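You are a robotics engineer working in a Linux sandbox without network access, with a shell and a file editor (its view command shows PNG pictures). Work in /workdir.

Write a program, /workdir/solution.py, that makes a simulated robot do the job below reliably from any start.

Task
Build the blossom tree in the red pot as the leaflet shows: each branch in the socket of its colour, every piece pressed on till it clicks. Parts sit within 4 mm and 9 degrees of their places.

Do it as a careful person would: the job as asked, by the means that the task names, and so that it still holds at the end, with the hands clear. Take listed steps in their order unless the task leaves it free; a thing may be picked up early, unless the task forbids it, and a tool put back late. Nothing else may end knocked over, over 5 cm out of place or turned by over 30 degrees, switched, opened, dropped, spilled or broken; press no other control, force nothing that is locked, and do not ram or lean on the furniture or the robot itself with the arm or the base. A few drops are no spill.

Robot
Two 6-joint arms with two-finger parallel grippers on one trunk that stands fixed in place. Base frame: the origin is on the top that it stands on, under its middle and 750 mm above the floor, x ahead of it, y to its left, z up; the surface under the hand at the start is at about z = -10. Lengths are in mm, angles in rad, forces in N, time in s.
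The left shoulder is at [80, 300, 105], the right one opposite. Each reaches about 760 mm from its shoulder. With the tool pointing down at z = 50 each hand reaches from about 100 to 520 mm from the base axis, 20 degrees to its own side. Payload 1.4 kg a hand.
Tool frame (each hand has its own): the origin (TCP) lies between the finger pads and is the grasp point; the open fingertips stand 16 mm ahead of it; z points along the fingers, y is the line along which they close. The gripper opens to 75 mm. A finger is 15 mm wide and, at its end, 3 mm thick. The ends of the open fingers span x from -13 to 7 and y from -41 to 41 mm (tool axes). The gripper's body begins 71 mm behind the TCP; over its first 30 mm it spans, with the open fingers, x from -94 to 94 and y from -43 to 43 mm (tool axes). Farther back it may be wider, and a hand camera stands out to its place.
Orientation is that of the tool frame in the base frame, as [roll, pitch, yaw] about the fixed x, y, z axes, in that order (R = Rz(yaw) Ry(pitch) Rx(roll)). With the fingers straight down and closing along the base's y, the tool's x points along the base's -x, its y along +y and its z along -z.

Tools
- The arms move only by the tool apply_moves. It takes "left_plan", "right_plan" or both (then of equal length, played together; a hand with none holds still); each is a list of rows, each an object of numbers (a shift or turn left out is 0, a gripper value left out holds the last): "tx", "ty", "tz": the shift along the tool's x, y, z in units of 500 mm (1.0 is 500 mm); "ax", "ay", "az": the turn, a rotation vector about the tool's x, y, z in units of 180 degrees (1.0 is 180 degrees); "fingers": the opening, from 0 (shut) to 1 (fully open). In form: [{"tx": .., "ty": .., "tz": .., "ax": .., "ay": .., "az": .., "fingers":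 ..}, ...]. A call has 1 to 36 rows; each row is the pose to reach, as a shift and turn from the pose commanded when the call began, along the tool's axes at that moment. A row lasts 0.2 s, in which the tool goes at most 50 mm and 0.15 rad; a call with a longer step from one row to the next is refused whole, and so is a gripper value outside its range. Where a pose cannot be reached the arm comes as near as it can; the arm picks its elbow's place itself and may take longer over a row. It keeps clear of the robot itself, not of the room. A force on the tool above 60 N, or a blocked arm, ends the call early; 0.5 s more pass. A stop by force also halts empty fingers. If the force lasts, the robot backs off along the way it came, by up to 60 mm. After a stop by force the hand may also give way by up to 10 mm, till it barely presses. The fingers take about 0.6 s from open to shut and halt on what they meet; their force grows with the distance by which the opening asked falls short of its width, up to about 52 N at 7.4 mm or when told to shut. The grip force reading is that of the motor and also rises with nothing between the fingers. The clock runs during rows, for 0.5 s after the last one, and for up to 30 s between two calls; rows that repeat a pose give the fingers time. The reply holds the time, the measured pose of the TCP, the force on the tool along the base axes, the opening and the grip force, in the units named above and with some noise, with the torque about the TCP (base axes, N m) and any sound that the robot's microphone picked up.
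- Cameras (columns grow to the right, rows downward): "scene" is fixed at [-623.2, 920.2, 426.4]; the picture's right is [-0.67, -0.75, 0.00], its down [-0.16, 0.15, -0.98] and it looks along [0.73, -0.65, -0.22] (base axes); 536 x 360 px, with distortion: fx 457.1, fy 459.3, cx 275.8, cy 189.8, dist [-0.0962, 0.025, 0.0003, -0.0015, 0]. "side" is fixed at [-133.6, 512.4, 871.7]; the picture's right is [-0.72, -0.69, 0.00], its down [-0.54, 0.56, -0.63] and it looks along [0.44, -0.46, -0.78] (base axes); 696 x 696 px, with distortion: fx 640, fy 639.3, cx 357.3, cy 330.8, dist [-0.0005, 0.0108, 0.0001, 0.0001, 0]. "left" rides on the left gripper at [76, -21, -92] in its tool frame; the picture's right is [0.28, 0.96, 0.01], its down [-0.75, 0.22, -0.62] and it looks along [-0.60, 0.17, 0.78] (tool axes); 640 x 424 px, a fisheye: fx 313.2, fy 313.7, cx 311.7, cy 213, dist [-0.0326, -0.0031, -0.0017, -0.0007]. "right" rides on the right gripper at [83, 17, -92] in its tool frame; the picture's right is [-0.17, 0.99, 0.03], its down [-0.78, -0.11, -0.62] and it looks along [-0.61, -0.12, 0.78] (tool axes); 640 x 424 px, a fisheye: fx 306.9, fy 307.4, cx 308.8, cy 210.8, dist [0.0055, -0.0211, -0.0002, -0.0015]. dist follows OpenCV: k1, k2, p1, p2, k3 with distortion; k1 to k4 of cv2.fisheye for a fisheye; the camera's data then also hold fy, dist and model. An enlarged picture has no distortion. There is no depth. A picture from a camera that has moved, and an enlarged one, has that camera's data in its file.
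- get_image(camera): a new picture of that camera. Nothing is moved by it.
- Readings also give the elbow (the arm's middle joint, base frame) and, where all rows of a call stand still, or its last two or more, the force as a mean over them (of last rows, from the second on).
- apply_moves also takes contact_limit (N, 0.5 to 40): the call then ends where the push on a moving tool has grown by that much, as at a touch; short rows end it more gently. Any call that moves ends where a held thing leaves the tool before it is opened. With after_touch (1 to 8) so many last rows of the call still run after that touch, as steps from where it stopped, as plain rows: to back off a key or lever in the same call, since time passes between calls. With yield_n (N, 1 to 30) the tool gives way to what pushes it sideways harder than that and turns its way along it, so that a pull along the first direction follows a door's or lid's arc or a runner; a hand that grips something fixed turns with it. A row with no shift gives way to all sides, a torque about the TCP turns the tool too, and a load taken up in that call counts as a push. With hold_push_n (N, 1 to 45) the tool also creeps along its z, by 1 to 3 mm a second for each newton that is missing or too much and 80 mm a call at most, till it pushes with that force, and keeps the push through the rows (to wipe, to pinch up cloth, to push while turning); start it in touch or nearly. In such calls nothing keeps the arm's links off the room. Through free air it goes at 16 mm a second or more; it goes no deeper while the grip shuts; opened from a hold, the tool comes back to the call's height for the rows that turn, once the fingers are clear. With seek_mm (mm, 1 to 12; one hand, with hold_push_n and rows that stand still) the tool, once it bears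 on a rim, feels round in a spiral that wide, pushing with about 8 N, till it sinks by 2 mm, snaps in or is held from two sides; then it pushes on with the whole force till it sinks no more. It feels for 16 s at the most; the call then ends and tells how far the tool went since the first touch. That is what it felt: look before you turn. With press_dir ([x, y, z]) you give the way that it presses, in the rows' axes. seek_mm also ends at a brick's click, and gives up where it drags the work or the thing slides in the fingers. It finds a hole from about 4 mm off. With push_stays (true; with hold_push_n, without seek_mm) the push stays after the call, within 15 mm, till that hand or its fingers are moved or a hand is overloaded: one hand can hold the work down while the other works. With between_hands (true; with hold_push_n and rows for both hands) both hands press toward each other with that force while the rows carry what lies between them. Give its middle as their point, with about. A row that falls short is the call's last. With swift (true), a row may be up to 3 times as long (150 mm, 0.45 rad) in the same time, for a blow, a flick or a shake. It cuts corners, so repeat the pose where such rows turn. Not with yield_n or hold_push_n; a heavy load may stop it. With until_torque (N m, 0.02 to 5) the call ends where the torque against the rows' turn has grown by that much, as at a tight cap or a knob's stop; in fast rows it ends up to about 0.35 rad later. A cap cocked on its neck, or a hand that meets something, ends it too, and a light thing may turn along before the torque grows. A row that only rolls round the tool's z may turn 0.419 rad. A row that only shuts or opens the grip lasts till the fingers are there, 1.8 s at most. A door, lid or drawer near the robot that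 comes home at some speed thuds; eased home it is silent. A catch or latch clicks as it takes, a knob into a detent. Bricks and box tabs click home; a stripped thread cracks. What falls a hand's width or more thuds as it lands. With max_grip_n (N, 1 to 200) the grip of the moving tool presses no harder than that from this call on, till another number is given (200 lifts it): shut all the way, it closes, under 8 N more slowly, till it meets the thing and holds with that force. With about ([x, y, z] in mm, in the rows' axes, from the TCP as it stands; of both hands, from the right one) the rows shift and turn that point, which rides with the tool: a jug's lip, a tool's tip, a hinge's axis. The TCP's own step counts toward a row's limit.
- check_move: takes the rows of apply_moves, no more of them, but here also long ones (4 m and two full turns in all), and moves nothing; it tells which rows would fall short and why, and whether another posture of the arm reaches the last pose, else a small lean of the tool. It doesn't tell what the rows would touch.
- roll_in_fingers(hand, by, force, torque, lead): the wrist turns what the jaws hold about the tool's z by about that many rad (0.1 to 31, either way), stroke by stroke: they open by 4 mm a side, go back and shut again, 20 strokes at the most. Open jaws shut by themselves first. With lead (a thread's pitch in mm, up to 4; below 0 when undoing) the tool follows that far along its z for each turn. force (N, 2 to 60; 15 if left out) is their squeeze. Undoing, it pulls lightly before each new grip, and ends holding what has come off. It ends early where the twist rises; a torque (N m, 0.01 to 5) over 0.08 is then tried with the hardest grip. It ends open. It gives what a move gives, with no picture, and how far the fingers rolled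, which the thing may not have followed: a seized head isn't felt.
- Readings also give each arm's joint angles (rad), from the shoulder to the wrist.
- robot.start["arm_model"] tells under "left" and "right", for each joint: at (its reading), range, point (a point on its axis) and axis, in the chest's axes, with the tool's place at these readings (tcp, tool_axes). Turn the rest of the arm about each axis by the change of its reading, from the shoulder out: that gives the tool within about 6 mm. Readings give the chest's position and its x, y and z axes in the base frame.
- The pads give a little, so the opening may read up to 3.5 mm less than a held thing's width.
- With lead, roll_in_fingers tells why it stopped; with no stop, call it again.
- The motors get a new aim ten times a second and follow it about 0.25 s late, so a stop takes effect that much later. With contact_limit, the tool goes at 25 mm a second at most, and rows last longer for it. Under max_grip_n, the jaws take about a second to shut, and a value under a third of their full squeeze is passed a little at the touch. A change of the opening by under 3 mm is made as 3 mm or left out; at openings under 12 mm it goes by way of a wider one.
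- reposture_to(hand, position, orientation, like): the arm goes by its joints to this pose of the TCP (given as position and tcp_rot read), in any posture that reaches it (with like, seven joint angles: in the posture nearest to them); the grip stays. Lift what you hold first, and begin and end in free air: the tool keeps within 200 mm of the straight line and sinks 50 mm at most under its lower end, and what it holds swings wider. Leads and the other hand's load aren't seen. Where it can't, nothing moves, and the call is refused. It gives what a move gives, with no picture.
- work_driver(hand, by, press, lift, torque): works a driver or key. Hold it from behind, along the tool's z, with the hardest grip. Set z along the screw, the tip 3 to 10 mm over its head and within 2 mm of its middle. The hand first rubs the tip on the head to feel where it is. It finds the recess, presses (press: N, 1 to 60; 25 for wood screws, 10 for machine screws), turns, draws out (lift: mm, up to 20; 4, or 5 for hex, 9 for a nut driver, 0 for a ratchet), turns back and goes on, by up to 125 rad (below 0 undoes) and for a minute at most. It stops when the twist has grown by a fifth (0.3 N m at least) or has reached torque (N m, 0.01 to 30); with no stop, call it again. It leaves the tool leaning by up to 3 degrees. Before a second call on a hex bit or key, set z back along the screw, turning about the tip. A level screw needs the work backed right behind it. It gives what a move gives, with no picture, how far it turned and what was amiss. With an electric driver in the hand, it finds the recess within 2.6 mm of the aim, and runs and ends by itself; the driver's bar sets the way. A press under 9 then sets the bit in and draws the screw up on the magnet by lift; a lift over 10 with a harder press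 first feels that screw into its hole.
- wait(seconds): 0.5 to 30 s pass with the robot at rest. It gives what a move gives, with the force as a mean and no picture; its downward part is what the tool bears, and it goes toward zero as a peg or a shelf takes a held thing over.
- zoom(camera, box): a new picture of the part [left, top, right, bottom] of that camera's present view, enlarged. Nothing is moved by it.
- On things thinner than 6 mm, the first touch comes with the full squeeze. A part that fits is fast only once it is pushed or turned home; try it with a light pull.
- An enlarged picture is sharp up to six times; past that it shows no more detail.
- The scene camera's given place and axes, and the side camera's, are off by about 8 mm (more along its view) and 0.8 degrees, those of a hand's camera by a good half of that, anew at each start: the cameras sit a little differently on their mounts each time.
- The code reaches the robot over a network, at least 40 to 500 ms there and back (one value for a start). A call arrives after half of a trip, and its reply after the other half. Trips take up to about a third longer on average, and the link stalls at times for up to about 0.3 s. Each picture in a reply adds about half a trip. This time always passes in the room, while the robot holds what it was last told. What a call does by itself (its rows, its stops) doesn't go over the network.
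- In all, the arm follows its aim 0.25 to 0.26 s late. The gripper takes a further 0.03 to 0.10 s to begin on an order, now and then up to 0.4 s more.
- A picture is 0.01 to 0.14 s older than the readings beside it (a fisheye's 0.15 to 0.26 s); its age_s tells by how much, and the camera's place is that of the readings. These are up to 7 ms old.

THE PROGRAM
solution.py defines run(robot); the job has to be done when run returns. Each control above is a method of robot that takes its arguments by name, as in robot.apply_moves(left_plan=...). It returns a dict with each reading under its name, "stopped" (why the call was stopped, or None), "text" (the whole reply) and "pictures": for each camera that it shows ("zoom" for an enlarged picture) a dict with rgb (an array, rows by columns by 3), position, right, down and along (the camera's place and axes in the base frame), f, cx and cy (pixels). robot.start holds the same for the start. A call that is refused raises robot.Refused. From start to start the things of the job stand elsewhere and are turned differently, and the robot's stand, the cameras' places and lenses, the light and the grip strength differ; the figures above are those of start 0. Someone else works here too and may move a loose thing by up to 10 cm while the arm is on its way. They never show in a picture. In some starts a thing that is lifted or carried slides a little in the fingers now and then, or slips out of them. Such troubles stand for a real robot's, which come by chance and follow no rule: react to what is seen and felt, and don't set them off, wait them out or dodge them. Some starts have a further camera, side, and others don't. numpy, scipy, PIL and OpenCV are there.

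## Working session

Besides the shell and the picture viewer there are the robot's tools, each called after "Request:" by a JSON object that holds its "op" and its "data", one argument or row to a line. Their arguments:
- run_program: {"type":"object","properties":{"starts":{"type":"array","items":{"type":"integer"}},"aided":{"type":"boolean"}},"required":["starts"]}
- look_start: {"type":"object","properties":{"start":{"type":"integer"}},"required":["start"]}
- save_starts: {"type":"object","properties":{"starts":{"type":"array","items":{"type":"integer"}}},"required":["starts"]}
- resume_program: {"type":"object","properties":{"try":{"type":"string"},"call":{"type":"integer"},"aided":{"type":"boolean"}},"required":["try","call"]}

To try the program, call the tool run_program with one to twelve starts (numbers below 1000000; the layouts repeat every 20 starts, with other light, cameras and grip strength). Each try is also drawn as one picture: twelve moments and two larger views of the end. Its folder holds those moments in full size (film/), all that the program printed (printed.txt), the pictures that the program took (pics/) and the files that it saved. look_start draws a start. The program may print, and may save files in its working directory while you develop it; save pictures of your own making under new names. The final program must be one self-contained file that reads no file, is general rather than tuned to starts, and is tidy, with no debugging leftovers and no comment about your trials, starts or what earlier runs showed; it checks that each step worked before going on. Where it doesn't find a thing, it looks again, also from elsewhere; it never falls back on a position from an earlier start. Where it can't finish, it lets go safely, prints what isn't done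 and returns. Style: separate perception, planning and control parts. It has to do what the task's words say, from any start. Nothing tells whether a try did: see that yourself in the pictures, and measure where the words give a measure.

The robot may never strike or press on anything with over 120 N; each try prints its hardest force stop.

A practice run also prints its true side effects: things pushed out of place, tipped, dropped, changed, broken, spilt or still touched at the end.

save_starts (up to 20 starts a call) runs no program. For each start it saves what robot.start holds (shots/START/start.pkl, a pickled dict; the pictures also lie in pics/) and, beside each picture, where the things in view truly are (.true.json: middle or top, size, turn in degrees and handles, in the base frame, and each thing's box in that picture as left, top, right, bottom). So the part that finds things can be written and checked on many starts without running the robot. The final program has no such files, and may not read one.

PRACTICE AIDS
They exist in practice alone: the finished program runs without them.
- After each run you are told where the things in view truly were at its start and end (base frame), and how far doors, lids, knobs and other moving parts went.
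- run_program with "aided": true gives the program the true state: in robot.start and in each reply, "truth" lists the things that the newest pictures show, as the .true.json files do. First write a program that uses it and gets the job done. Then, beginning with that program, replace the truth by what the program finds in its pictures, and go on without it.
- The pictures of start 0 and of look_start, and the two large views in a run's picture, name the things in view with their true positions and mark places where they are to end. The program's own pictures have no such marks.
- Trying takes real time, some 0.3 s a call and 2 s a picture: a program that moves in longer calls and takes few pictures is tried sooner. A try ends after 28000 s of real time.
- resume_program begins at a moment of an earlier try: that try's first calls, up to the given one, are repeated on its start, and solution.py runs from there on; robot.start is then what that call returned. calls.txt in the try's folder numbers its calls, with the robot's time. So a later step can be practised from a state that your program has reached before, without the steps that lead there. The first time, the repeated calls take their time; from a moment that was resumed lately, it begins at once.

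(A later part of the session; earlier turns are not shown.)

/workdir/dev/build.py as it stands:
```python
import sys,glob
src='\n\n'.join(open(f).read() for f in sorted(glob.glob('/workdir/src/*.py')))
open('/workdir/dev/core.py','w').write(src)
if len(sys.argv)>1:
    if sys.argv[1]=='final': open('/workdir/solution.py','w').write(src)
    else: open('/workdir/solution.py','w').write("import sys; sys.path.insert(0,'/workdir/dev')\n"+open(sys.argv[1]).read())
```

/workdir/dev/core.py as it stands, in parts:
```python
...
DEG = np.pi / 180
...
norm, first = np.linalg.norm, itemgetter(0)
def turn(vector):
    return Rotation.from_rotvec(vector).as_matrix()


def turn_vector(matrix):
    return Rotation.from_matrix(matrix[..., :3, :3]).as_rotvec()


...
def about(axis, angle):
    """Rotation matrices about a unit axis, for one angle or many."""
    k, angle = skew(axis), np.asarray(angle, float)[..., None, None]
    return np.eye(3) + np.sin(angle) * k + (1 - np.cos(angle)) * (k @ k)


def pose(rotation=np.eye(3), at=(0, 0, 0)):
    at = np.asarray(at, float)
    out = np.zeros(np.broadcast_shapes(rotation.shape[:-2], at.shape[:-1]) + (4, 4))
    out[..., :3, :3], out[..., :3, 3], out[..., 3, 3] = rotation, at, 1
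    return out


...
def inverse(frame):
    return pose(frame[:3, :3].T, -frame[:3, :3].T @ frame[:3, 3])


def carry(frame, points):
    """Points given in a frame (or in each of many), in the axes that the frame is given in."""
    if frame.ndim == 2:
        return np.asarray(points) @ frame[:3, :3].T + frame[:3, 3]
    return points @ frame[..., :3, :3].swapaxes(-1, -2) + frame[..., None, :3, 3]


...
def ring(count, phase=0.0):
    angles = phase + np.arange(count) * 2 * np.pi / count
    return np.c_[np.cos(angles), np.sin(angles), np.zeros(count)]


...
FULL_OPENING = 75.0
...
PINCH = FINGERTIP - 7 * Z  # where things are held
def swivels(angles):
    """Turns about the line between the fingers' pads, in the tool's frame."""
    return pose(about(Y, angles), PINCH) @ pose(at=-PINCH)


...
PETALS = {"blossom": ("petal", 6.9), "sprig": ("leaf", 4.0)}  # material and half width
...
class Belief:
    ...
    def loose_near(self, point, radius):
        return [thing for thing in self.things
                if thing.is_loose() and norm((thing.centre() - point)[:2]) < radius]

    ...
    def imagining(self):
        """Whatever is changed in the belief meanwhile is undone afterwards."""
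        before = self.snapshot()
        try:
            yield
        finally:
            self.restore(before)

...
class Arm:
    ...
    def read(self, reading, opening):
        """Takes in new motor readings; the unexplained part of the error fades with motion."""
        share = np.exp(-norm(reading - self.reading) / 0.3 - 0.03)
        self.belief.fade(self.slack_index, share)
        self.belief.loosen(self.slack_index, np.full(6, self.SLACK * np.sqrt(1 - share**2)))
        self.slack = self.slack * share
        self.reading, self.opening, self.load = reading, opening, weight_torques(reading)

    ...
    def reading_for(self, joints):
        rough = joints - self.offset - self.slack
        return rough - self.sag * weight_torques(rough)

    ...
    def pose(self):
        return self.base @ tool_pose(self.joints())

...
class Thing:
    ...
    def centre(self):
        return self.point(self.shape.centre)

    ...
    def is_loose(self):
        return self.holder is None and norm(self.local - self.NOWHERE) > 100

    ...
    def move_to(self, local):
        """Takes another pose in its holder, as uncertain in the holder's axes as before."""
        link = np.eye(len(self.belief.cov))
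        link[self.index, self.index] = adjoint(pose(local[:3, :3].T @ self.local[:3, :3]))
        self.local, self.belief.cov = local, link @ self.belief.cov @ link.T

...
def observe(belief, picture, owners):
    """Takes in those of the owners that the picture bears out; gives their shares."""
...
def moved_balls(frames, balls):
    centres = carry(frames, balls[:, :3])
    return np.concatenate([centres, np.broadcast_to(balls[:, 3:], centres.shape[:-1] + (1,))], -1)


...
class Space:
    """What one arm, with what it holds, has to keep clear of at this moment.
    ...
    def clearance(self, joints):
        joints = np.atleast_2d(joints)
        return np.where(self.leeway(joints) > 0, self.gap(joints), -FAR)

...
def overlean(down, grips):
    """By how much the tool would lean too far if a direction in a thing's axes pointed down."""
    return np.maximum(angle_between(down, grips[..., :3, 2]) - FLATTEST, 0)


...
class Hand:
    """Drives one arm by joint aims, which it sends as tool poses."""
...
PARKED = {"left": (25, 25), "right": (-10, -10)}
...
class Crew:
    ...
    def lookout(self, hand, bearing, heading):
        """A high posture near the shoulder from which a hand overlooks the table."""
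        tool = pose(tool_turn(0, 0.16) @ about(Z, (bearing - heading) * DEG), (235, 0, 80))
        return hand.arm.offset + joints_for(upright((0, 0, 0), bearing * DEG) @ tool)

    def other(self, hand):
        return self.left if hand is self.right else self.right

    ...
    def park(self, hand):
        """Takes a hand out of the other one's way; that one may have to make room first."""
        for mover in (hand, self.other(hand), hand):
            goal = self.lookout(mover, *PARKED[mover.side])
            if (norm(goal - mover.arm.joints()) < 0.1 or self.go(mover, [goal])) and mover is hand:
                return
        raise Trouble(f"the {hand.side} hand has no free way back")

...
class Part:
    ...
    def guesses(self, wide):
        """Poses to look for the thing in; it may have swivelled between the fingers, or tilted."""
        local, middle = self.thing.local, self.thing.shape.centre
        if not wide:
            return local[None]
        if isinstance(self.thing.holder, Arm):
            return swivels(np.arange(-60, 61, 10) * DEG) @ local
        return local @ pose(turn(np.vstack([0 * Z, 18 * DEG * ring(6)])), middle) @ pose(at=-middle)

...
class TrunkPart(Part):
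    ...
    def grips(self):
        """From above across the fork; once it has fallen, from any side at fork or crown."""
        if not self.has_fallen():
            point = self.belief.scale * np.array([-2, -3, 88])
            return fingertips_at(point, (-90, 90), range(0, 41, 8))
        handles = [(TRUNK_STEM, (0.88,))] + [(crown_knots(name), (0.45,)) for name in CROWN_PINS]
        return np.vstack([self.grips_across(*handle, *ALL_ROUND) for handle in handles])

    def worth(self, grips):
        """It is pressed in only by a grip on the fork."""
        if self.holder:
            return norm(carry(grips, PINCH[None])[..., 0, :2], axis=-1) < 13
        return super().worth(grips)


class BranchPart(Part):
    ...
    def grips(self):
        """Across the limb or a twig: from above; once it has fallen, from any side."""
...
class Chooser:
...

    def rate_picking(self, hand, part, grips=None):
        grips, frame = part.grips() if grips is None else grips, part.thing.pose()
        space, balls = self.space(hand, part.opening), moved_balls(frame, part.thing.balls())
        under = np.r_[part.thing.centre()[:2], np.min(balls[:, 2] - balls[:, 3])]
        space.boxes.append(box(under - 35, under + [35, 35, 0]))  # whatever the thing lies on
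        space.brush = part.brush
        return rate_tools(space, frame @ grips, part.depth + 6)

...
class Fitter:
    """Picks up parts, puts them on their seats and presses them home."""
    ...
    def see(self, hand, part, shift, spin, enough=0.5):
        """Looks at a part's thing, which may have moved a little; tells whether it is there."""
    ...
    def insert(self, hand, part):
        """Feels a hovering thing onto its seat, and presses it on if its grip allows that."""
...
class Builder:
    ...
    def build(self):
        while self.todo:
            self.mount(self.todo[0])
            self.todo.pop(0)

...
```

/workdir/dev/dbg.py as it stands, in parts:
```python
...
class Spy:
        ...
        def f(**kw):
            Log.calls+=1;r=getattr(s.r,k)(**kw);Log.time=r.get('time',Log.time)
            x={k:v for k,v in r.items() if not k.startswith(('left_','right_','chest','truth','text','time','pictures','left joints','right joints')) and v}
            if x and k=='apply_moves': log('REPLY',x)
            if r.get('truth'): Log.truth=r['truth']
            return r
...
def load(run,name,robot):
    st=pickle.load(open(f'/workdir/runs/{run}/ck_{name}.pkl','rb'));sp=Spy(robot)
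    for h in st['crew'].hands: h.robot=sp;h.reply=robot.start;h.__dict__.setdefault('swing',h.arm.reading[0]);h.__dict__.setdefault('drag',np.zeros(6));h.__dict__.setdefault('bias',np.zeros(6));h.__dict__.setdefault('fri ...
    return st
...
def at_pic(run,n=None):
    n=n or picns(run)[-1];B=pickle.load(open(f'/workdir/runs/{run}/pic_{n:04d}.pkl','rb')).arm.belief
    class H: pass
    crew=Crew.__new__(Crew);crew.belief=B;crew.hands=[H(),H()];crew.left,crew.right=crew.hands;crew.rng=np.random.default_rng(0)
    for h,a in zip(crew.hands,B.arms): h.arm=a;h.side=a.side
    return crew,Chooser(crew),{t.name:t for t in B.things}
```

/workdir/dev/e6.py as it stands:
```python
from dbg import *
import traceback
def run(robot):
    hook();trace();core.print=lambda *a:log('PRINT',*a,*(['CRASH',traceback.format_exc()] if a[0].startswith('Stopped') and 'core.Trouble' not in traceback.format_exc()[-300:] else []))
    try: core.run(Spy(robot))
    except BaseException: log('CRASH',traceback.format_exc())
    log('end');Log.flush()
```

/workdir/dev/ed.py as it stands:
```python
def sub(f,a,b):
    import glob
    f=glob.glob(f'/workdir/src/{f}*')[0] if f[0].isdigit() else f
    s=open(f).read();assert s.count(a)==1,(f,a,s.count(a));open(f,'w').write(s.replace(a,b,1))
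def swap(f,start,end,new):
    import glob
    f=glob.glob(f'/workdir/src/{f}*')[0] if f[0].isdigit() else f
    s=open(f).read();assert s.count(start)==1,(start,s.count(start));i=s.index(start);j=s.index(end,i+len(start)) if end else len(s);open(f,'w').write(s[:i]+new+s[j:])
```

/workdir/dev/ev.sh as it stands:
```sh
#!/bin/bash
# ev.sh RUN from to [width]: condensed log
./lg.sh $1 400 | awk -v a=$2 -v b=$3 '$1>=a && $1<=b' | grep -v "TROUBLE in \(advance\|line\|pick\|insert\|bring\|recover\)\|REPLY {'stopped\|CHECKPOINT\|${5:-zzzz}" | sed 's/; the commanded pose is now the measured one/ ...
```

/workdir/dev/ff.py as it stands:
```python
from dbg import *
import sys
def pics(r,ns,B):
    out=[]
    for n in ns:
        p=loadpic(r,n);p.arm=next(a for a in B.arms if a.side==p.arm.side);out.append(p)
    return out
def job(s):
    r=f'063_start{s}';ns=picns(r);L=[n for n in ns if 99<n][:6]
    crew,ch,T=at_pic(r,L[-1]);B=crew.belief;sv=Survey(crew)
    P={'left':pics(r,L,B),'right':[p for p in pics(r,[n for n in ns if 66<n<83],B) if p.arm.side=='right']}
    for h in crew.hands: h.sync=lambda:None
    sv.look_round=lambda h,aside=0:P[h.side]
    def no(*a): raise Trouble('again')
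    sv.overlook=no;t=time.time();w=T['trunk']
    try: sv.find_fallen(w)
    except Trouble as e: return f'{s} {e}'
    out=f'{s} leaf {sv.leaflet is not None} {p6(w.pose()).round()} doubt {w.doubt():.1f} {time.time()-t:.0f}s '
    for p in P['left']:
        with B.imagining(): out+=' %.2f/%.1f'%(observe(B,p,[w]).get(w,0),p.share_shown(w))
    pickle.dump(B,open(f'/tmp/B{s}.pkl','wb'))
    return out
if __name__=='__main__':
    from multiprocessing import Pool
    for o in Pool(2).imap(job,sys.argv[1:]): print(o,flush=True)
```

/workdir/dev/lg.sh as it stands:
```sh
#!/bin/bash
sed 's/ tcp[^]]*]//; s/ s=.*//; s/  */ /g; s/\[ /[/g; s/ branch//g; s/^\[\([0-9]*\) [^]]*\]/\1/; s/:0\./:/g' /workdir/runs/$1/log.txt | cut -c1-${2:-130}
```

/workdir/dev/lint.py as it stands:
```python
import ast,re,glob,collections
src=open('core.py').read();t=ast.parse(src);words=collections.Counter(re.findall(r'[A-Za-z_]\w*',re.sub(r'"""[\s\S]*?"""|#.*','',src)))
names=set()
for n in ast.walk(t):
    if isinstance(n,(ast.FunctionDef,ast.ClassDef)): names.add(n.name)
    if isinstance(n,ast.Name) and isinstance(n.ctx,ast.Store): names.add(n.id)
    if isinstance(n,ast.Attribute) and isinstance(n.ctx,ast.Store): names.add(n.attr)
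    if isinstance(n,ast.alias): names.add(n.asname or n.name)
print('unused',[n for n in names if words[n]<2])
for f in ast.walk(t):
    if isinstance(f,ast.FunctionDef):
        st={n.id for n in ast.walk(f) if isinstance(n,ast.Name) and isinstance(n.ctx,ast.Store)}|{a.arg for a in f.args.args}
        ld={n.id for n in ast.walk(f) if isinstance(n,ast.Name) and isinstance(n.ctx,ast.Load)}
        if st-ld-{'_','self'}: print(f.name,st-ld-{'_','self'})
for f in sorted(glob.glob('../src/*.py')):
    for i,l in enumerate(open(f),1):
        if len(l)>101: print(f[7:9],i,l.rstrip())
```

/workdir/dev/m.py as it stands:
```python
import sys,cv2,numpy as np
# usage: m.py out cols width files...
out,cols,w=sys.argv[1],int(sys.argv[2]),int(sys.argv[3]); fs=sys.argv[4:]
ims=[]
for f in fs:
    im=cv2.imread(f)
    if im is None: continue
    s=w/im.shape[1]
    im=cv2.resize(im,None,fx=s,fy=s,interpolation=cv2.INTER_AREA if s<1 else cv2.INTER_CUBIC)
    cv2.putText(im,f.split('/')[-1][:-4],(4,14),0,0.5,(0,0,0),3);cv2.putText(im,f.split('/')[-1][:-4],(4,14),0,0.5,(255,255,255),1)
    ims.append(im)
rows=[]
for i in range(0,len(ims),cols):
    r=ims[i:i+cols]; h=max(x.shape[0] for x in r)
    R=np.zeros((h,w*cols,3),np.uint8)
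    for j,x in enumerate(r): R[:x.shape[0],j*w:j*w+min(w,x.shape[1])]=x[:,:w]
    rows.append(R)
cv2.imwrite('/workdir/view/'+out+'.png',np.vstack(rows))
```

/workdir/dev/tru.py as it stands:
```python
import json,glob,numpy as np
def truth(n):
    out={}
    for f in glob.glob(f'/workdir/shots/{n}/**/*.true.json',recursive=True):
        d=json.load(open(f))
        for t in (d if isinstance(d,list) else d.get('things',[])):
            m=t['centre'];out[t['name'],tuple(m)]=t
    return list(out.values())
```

```bash
cd /workdir/dev; X='see [0-9]\|locate\|push\|press'; echo == 14; ./ev.sh 065_start14 91 161 125 "$X" | grep -v "line" | tail -32; echo == 16; ./ev.sh 065_start16 97 179 150 "$X" | grep -v "line\|feel" | tail -22; echo == 5; ./ev.sh 065_start5 124 147 150 "$X" | grep -v "line\|feel" | head -20
```

```text
== 14
118 see True [360. 168. 67. -98. -17. -40.] lean 97
118 pick DONE False local[98.3 -23. 14.8 81.9 -30.8 -102.4]
118 turn_seat left 0.31
119 bring DONE False local[98.3 -23. 14.8 81.9 -30.8 -102.4]
120 watch 
122 watch 
123 feel_down l F[-1 0 0] op10.7 g51 
126 insert DONE False local[98.5 -22.6 13.7 81.3 -29.6 -101.8]
127 grip l F[-1 1 1] op30.6 g0 
129 see True [136. -94. 10. -64. 28. -64.] lean 67
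129 release DONE False local[135.8 -94.5 10. -63.9 28.2 -63.7]
132 see True [136. -95. 10. -64. 28. -64.] lean 67
134 see True [135. -95. 11. -64. 28. -64.] lean 67
137 grip r F[0 0 1] op15.5 g51 
139 see False [133. -94. 39. -64. 28. -64.] lean 67
139 pick DONE False local[70.6 18.5 53.8 121.4 2.5 -74.2]
139 turn_seat right 0.05
142 bring DONE off[3.9 -1.9 30.9 -0. -0.6 -0.5] False local[70.6 18.5 53.8 121.4 2.5 -74.2]
144 TROUBLE in watch the trunk or its seat is not where it should be
144 PRINT trunk: the trunk or its seat is not where it should be
146 see False [254. 88. 94. -0. -0. -4.] lean 0
146 turn_seat right 0.89
148 bring DONE off[-4.5 -2.8 27.1 -0.8 0.3 -0.1] False local[70.6 18.5 53.8 121.4 2.4 -74.2]
149 watch off[-3.9 -2.7 26.8 -0.9 0.3 -0.1]
151 watch off[0.9 -0.1 24.4 -0.1 0.1 -0.2]
152 feel_down r F[1 0 1] op15.5 g51 off[2.4 3.9 19.9 1. -0.6 0.2]
154 watch off[-0.8 1.1 21.9 0.2 0.3 0.2]
157 feel_down r F[-2 -2 0] op15.5 g51 off[2.6 2.6 19.7 0.8 -0.8 0.2]
159 watch off[0.1 0.2 23.6 0. -0. 0.2]
160 feel_down r F[-1 -1 0] op15.5 g51 off[2.8 2.7 19.8 0.7 -0.7 0.1]
160 PRINT trunk: the trunk does not go on
161 turn_seat right 0.89
== 16
170 see True [191. 9. 20. -55. -20. -158.] lean 58
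172 see True [191. 9. 20. -55. -20. -158.] lean 58
174 grip r F[0 0 0] op15.9 g54 
176 see True [184. 3. 48. -58. -17. -146.] lean 60
176 pick DONE False local[-70.3 -12.1 44. 113.5 8.3 102.8]
176 turn_seat right 0.00
176 path right 30 None 0.0s
176 path right 20 None 0.0s
176 path right 10.0 None 0.0s [29.64 -40. ] [1.13 0.38 -0.06 1.44 -0.04 -1.29] [0.69 0.83 -0.31 0.37 1.05 2.16]
176 PRINT trunk: the right hand has no free way
178 see True [184. 2. 71. -58. -17. -146.] lean 60
178 turn_seat right 0.00
178 path right 30 None 0.0s
178 path right 20 None 0.0s
178 path right 10.0 None 0.0s [40. -40.] [1.13 0.38 -0.14 1.53 -0.04 -1.29] [0.69 0.83 -0.3 0.37 1.05 2.16]
178 PRINT trunk: the right hand has no free way
179 see True [184. 2. 71. -58. -17. -146.] lean 60
179 turn_seat right 0.00
179 path right 30 None 0.0s
179 path right 20 None 0.0s
179 path right 10.0 None 0.0s [40. -40.] [1.13 0.38 -0.14 1.53 -0.04 -1.29] [0.69 0.83 -0.3 0.37 1.05 2.17]
179 PRINT trunk: the right hand has no free way
== 5
124 REPLY {'heard': 'thud'}
125 PRINT blue: the held thing left the tool (injected)
127 see False [308. 282. 15. -0. 1. -90.] lean 1
130 see False [308. 282. 15. -0. 1. -90.] lean 1
130 path right 30 None 0.4s
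130 path right 20 4 0.1s
143 find_fallen [259.39 270.23 31.44 -90.56 -4.12 103.92]
143 RELAY [320. -60. -4.24 0. 0. -44.83] [0.28 -0.05 -0.96]
144 path right 30 None 0.0s
144 path right 20 None 0.0s
144 path right 12.0 None 0.0s [40. -16.24] [-0.17 -0.09 0.07 1.42 0.03 0.04] [1.26 0.61 -0.13 0.3 -0.06 1.57]
144 PRINT blue: the right hand has no free way
146 see True [258. 271. 32. -90. -4. 104.] lean 90
147 path right 30 None 0.0s
147 path right 20 None 0.0s
147 path right 12.0 None 0.0s [40. -39.61] [-0.17 -0.09 0.07 1.42 0.03 0.04] [1.3 0.76 -0.49 0.59 -0.23 1.75]
147 PRINT blue: the right hand has no free way
147 path right 30 None 0.0s
147 path right 20 None 0.0s
147 path right 12.0 None 0.0s [40. -39.61] [-0.17 -0.09 0.07 1.42 0.03 0.04] [1.3 0.76 -0.49 0.59 -0.23 1.75]
```

```bash
cd /workdir/dev; rm -f ../view/a.png; python3 m.py a 3 450 ../runs/065_start14/ov_0134.jpg ../runs/065_start14/ov_0139.jpg ../runs/065_start14/ov_0144.jpg ../runs/065_start11/ov_0165.jpg ../runs/065_start11/ov_0177.jpg ../runs/065_start5/ov_0146.jpg; ./ev.sh 065_start11 174 180 125 | grep "see\|loc"; ./ev.sh 065_start14 137 146 125 | grep "see\|loc"
```

```text
174 PRINT trunk: stopped in row 5 (right hand): the arm was blocked
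177 locate 177 right loc trunk:85
177 see True [232. 145. 98. 1. -1. 17.] lean 1
139 locate 139 right loc trunk:00
139 locate 139 right loc trunk:00
139 see False [133. -94. 39. -64. 28. -64.] lean 67
139 pick DONE False local[70.6 18.5 53.8 121.4 2.5 -74.2]
142 bring DONE off[3.9 -1.9 30.9 -0. -0.6 -0.5] False local[70.6 18.5 53.8 121.4 2.5 -74.2]
144 see 143 right pot:91 
144 see 144 left pot:95 
144 see 143 right pot:91 
144 see 144 left pot:94 
144 see 143 right pot:91 
144 see 144 left pot:94 
146 locate 146 right loc trunk:00
146 locate 146 right loc trunk:00
146 see False [254. 88. 94. -0. -0. -4.] lean 0
```

View /workdir/view/a.png

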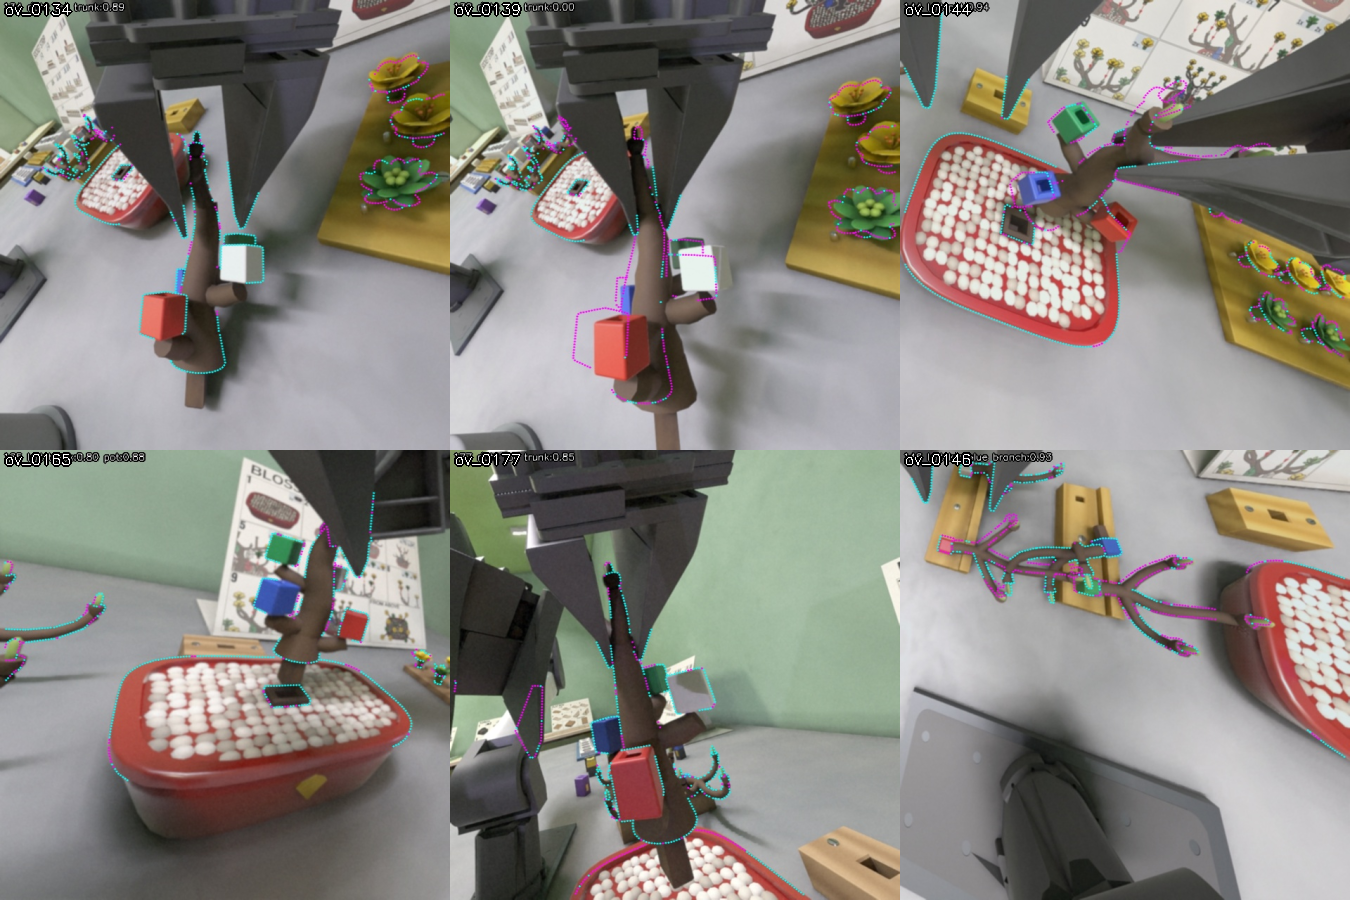

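```bash
cd /workdir/dev; grep -n "def swivels" -A5 ../src/*.py; grep -n "swivels\|PINCH\|ignore=\[\|loose_near" ../src/*.py | cut -c1-150; diff -q ../src/70_fitting.py src_062/70_fitting.py; grep -n "mistaken" ../src/70*
```

```text
../src/10_robot.py:112:def swivels(angles):
../src/10_robot.py-113-    """Turns about the line between the fingers' pads, in the tool's frame."""
../src/10_robot.py-114-    return pose(about(Y, angles), PINCH) @ pose(at=-PINCH)
../src/10_robot.py-115-
../src/10_robot.py-116-
../src/10_robot.py-117-def finger_solids(opening):
../src/10_robot.py:109:PINCH = FINGERTIP - 7 * Z  # where things are held
../src/10_robot.py:112:def swivels(angles):
../src/10_robot.py:114:    return pose(about(Y, angles), PINCH) @ pose(at=-PINCH)
../src/30_perception.py:37:    def loose_near(self, point, radius):
../src/60_job.py:177:            space = crew.space(left, ignore=[wood])
../src/60_job.py:275:                if flower and not belief.loose_near(head, 22):
../src/70_fitting.py:52:            return swivels(np.arange(-60, 61, 10) * DEG) @ local
../src/70_fitting.py:136:            return norm(carry(grips, PINCH[None])[..., 0, :2], axis=-1) < 13
../src/70_fitting.py:370:        space = self.crew.space(hand, ignore=[part.thing, *self.belief.arms])
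../src/70_fitting.py:443:            mistaken = thing.is_loose() and len(belief.loose_near(thing.centre(), 12)) > 1
../src/70_fitting.py:484:        thing.local = pose(at=-Y * carry(thing.local @ grip, PINCH)) @ thing.local
../src/80_run.py:49:        space = self.crew.space(hand, ignore=[pot, *self.belief.arms])
Files ../src/70_fitting.py and src_062/70_fitting.py differ
443:            mistaken = thing.is_loose() and len(belief.loose_near(thing.centre(), 12)) > 1
444:            if share > max(enough, best + 0.05, 0.62 * wide) and not mistaken:
```

```bash
cd /workdir/dev; python3 - <<'E'
from ed import *
sub('10','''def swivels(angles):
    """Turns about the line between the fingers' pads, in the tool's frame."""
    return pose(about(Y, angles), PINCH) @ pose(at=-PINCH)
''','''def about_pinch(vectors):
    """Turns about the point between the fingers' pads, in the tool's frame."""
    return pose(turn(vectors), PINCH) @ pose(at=-PINCH)
''')
sub('70','''            return swivels(np.arange(-60, 61, 10) * DEG) @ local
''','''            swivels, twists = np.outer(range(-60, 61, 10), Y), 12 * ring(8) @ [X, Z, Y]
            return about_pinch(np.vstack([swivels, twists]) * DEG) @ local
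''')
sub('70','it may have swivelled between the fingers, or tilted','it may have turned between the fingers, or tilted')
sub('70','''            mistaken = thing.is_loose() and len(belief.loose_near(thing.centre(), 12)) > 1
''','''            mistaken = (thing.name in PETALS and thing.is_loose()
                        and len(belief.loose_near(thing.centre(), 12)) > 1)
''')
sub('70','''        """It is pressed in only by a grip on the fork."""
        if self.holder:
            return norm(carry(grips, PINCH[None])[..., 0, :2], axis=-1) < 13
''','''        """It is pressed in only by a grip on the fork from above."""
        if self.holder:
            on_fork = norm(carry(grips, PINCH[None])[..., 0, :2], axis=-1) < 13
            return on_fork & (overlean(-Z, grips) < 8 * DEG)
''')
E
python3 build.py; cat > /tmp/t.py <<'E'
import sys;sys.path.insert(0,'/workdir/dev')
from ff import *
for n in (139,146):
    r='065_start14';crew,ch,T=at_pic(r,n);B=crew.belief;p=pics(r,[n],B)[0];crew.right.picture=lambda *a:p
    part=TrunkPart('trunk',T['trunk'],T['pot'],np.eye(4));t=time.time();a=T['trunk'].local
    print(Fitter(crew,ch).see(crew.right,part,0,0,enough=.7),turn_vector(T['trunk'].local@inverse(a))/DEG,observe(B,p,[T['trunk']]).values(),time.time()-t)
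crew,ch,T=at_pic('065_start5',146);B=crew.belief;part=BranchPart('blue',T['blue branch'],T['trunk']);g=part.grips();print(len(g))
def space(hand,opening,ignore=()):
    o=crew.other(hand)
    with B.imagining():
        o.arm.read(o.arm.reading_for(crew.lookout(o,*PARKED[o.side])),FULL_OPENING)
        return Space(B,hand.arm,opening,ignore,wary=True)
for k in (None,25,45,60):
    if k: ch.space=space;PARKED['left']=(k,k);print(crew.space(crew.left).clearance(crew.lookout(crew.left,k,k)))
    print(k,[(int(np.count_nonzero(r)),float(r.max().round(3))) for r in (ch.rate_picking(h,part,g) for h in crew.hands)])
E
python3 /tmp/t.py
```

```text
True [-1.05  3.59 -7.95] dict_values([np.float64(0.9018181818181819)]) 2.688176393508911
True [-1.19  3.72 -8.46] dict_values([np.float64(0.8659420289855072)]) 1.0389509201049805
5180
None [(124, 0.495), (20, 0.301)]
[40.]
25 [(124, 0.495), (11, 0.2)]
[40.]
45 [(124, 0.495), (12, 0.2)]
[40.]
60 [(124, 0.495), (13, 0.2)]
```

```bash
cd /workdir/dev; python3 - <<'E'
from ed import *
sub('70','''    def rate_picking(self, hand, part, grips=None):
        grips, frame = part.grips() if grips is None else grips, part.thing.pose()
        space, balls = self.space(hand, part.opening), moved_balls(frame, part.thing.balls())
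''','''    def space_beside_parked(self, hand, opening):
        other = self.crew.other(hand)
        with self.belief.imagining():
            other.arm.read(other.arm.reading_for(self.crew.parking(other)), other.arm.opening)
            return self.crew.space(hand, opening=opening, wary=True)

    def rate_picking(self, hand, part, grips=None):
        grips, frame = part.grips() if grips is None else grips, part.thing.pose()
        space = self.space_beside_parked(hand, part.opening)
        balls = moved_balls(frame, part.thing.balls())
''')
sub('60','''    def other(self, hand):
''','''    def parking(self, hand):
        return self.lookout(hand, *PARKED[hand.side])

    def other(self, hand):
''')
sub('60','goal = self.lookout(mover, *PARKED[mover.side])','goal = self.parking(mover)')
E
python3 build.py; cat > /tmp/t.py <<'E'
import sys;sys.path.insert(0,'/workdir/dev')
from dbg import *
for r in ['065_start%d'%n for n in (0,5,11,12,14,16)]+['064_start%d'%n for n in (6,19,8,17)]:
    b=load(r,0,NoRobot)['b'];ch=b.chooser;d=[]
    for p in b.todo:
        g=p.grips()
        for h in b.crew.hands:
            new=ch.rate_picking(h,p,g);ch.space_beside_parked=ch.space;old=ch.rate_picking(h,p,g);del ch.space_beside_parked
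            if abs(new-old).max()>.02: d.append(f'{p.thing.name[:5]}/{h.side[0]} {old.sum():.1f}>{new.sum():.1f}')
    print(r,d,flush=True)
E
timeout 500 python3 /tmp/t.py
```

```text
065_start0 ['sprig/l 2.3>0.0', 'bloss/l 22.6>20.4', 'sprig/l 18.0>16.2', 'bloss/l 8.9>4.5', 'bloss/l 4.3>1.5', 'sprig/l 1.0>0.0', 'bloss/l 12.4>12.4']
065_start5 ['sprig/l 2.4>1.9', 'bloss/l 17.9>16.2', 'bloss/l 9.6>9.2', 'sprig/l 0.1>0.0', 'bloss/l 3.9>1.7', 'sprig/l 3.1>2.1', 'bloss/l 15.7>14.7']
065_start11 ['sprig/l 7.8>7.2', 'bloss/l 3.0>1.7', 'bloss/l 1.8>1.7', 'bloss/l 4.3>4.2']
065_start12 ['bloss/l 26.1>25.8', 'bloss/l 11.9>10.2', 'sprig/l 3.1>0.7', 'bloss/l 3.9>3.7', 'sprig/l 0.3>0.1', 'bloss/l 0.6>0.0', 'bloss/l 21.1>20.8']
065_start14 ['sprig/l 11.6>9.8', 'sprig/l 9.0>8.9', 'bloss/l 11.0>9.7', 'bloss/l 2.0>1.1', 'bloss/l 0.4>0.0', 'bloss/l 2.5>1.5', 'bloss/l 0.2>0.0']
065_start16 ['bloss/l 9.8>9.4', 'bloss/l 5.7>5.5', 'sprig/l 0.1>0.0', 'bloss/l 1.1>0.2', 'bloss/l 1.0>0.8']
064_start6 ['sprig/l 9.0>8.2', 'bloss/l 4.2>1.6', 'sprig/l 1.0>0.0', 'bloss/l 6.8>6.0', 'bloss/l 10.8>10.7', 'bloss/l 4.2>2.9']
064_start19 ['sprig/l 10.4>8.7', 'bloss/l 14.6>13.6', 'bloss/l 13.7>12.4', 'sprig/l 5.2>3.1', 'bloss/l 9.9>9.3', 'sprig/l 0.4>0.0', 'bloss/l 1.5>1.3', 'bloss/l 0.4>0.2']
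064_start8 ['sprig/l 12.7>12.3', 'bloss/l 10.0>8.8', 'bloss/l 3.6>3.6', 'sprig/l 54.0>53.8', 'bloss/l 1.4>0.0']
064_start17 ['bloss/l 7.7>6.9', 'bloss/l 0.7>0.0', 'sprig/l 0.4>0.0', 'bloss/l 2.9>1.1', 'bloss/l 6.0>5.5']
```

```bash
cd /workdir/dev; cat mock.py | head -50; grep -l "no free way" ../runs/0[56]*/printed.txt ../runs/0[56]*/log.txt 2>/dev/null | tr '\n' ' '
```

```text
from dbg import *
from tru import truth
import sys,io,contextlib,traceback
def job(n):
    st=world(n);crew=st['crew'];B=crew.belief;rng=np.random.default_rng(n);ev=[];t0=time.time();rows=[0]
    B.things=[t for t in B.things if t.name not in PETALS];B.pegs=np.zeros((0,3))
    for t in B.things: t.taken_from=[];t.turn_known=False
    def send(s,aims,opening,options):
        s.aim=aims[-1];op=s.arm.opening;rows[0]+=len(aims)+4
        if opening is not None: op=opening if opening or 'max_grip_n' not in options else b.todo[0].width
        s.arm.read(s.aim-s.bias-s.drag*s.friction,op)
    Hand.holds=lambda s:True;Hand.send=send;Hand.picture=lambda *a:None;Hand.can_aim_at=lambda *a:True;Hand.press=lambda s,p,f,*a:setattr(B,"clicks",B.clicks+(bool(f) and f[0]>1 and not (os.environ.get("HARD") and f[0]==4)));B.clicks=0
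    core.observe=lambda B,p,o:{x:.9 for x in o}
    def loc(B,p,t,g,*a,**k): t.move_to(g[rng.integers(min(6,len(g)))]);return .9
    core.locate=loc
    class C(Crew):
        def __new__(c,r): return crew
    core.Crew=C;b=Builder(None);core.Crew=Crew
    b.survey.find_wood=lambda:(st['pot'],st['trunk'],st['br'])
    T=truth(n-20);P=[np.array(t['centre']) for t in T if t['name'].split()[-1] in PETALS]
    from scipy.spatial import Delaunay
    lo,hi=np.min(P,0)-12,np.max(P,0)+12
    for k in range(100000):
        if len(P)==14: break
        p=rng.uniform(lo,hi)
        if norm((P-p)[:,:2],axis=1).min()>46 and norm(p[:2]-[60,-300])>115: P.append(p)
    def ff(fl):
        for f,i in zip(fl,rng.permutation(14)): f.stand(upright(P[i]),BOARD_HEIGHT)
        B.pegs=np.array([f.pose()[:3,3] for f in fl])
        if os.environ.get('TOP'):
            f=fl[rng.integers(14)];f.local=raised(f.local@pose(about(Z,rng.uniform(0,7))@about(Y,int(os.environ['TOP'])*DEG)),{56:3.7,180:22}[int(os.environ['TOP'])]);f.turn_known=True
    b.survey.find_flowers=lambda f:ff(f) or []
    fc=crew.face
    def face(*a,**k):
        r=fc(*a,**k)
        if not r:
            ev.append('')
            if 0:
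                h,t,d=a;sp=crew.space(h);V=lambda d,**k:len(list(__import__('itertools').islice(viewpoints(sp,t,d,14,rng,**k),50)))
                ev.append(f'({V(d)},{V(d,spare=130)},{V((280,380))},{V((280,380),spare=130)})')
        return r
    crew.face=face
    pp=core.plan_path;from collections import Counter;cnt=Counter()
    def plan_path(sp,a,b,gap,*r):
        p=pp(sp,a,b,gap,*r)
        if p: cnt[gap,len(p)>2]+=1
        return p
    core.plan_path=plan_path
    sd=b.fitter.choose_press
    def choose_press(p):
../runs/063_start1/log.txt ../runs/064_start13/log.txt ../runs/065_start16/log.txt ../runs/065_start5/log.txt 
```

```bash
cd /workdir/dev; cat > mock2.py <<'E'
from dbg import *
import sys,traceback
def job(a):
    r,old=a;b=load(r,0,NoRobot)['b'];B=b.belief;rng=np.random.default_rng(0);ev=[];t0=time.time()
    if old: b.chooser.space_beside_parked=b.chooser.space
    def send(s,aims,opening,options):
        s.aim=aims[-1];op=s.arm.opening
        if opening is not None: op=opening if opening or 'max_grip_n' not in options else b.todo[0].width
        s.arm.read(s.aim-s.bias-s.drag*s.friction,op)
    Hand.holds=lambda s:True;Hand.send=send;Hand.picture=lambda *a:None;Hand.can_aim_at=lambda *a:True
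    Hand.press=lambda s,p,f,*a:setattr(B,"clicks",B.clicks+(bool(f) and f[0]>1))
    core.observe=lambda B,p,o:{x:.9 for x in o}
    def loc(B,p,t,g,*a,**k): t.move_to(g[rng.integers(min(6,len(g)))]);return .9
    core.locate=loc;core.print=lambda s:ev.append('!'+s[-30:])
    pk=b.fitter.pick
    def pick(h,p): ev.append(h.side[0] if p.holder else h.side[0].upper());return pk(h,p)
    b.fitter.pick=pick
    try: b.build()
    except Exception: ev.append(traceback.format_exc()[-300:])
    return f'{r} {"old" if old else "new"} '+''.join(ev)+f' {time.time()-t0:.0f}s'
if __name__=='__main__':
    from multiprocessing import Pool
    for s in Pool(2,maxtasksperchild=1).imap(job,[(r,o) for r in sys.argv[1:] for o in (1,0)]): print(s,flush=True)
E
OMP_NUM_THREADS=1 timeout 570 python3 mock2.py 065_start5 065_start14 064_start6 064_start19 065_start0 065_start12
```

```text
065_start5 old lllllrrrrrlrrrrrrrr 214s
065_start5 new lllllrrrrrlrrrrrrrr 215s
065_start14 old lllllrrrrrrrrrrrlrr 156s
065_start14 new lllllrrrrrrrrrrrlrr 156s
064_start6 old rllllrrrrrrrrrrrrrr 131s
064_start6 new rllllrrrrrrrrrrrrrr 132s
```

```bash
cd /workdir/dev; pkill -f mock2.py; echo '{"11":[0,0.9],"12":[0,0.85],"5":[1,0.6],"14":[0,0.2],"7":[0,0.5],"18":[0,0.65],"4":[1,0.9],"15":[2,0.4]}' > inject.json; python3 build.py e8.py; python3 lint.py; rm -rf ../runs/063_*/pics ../runs/063_*/ov_*
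```

```text
unused []
```

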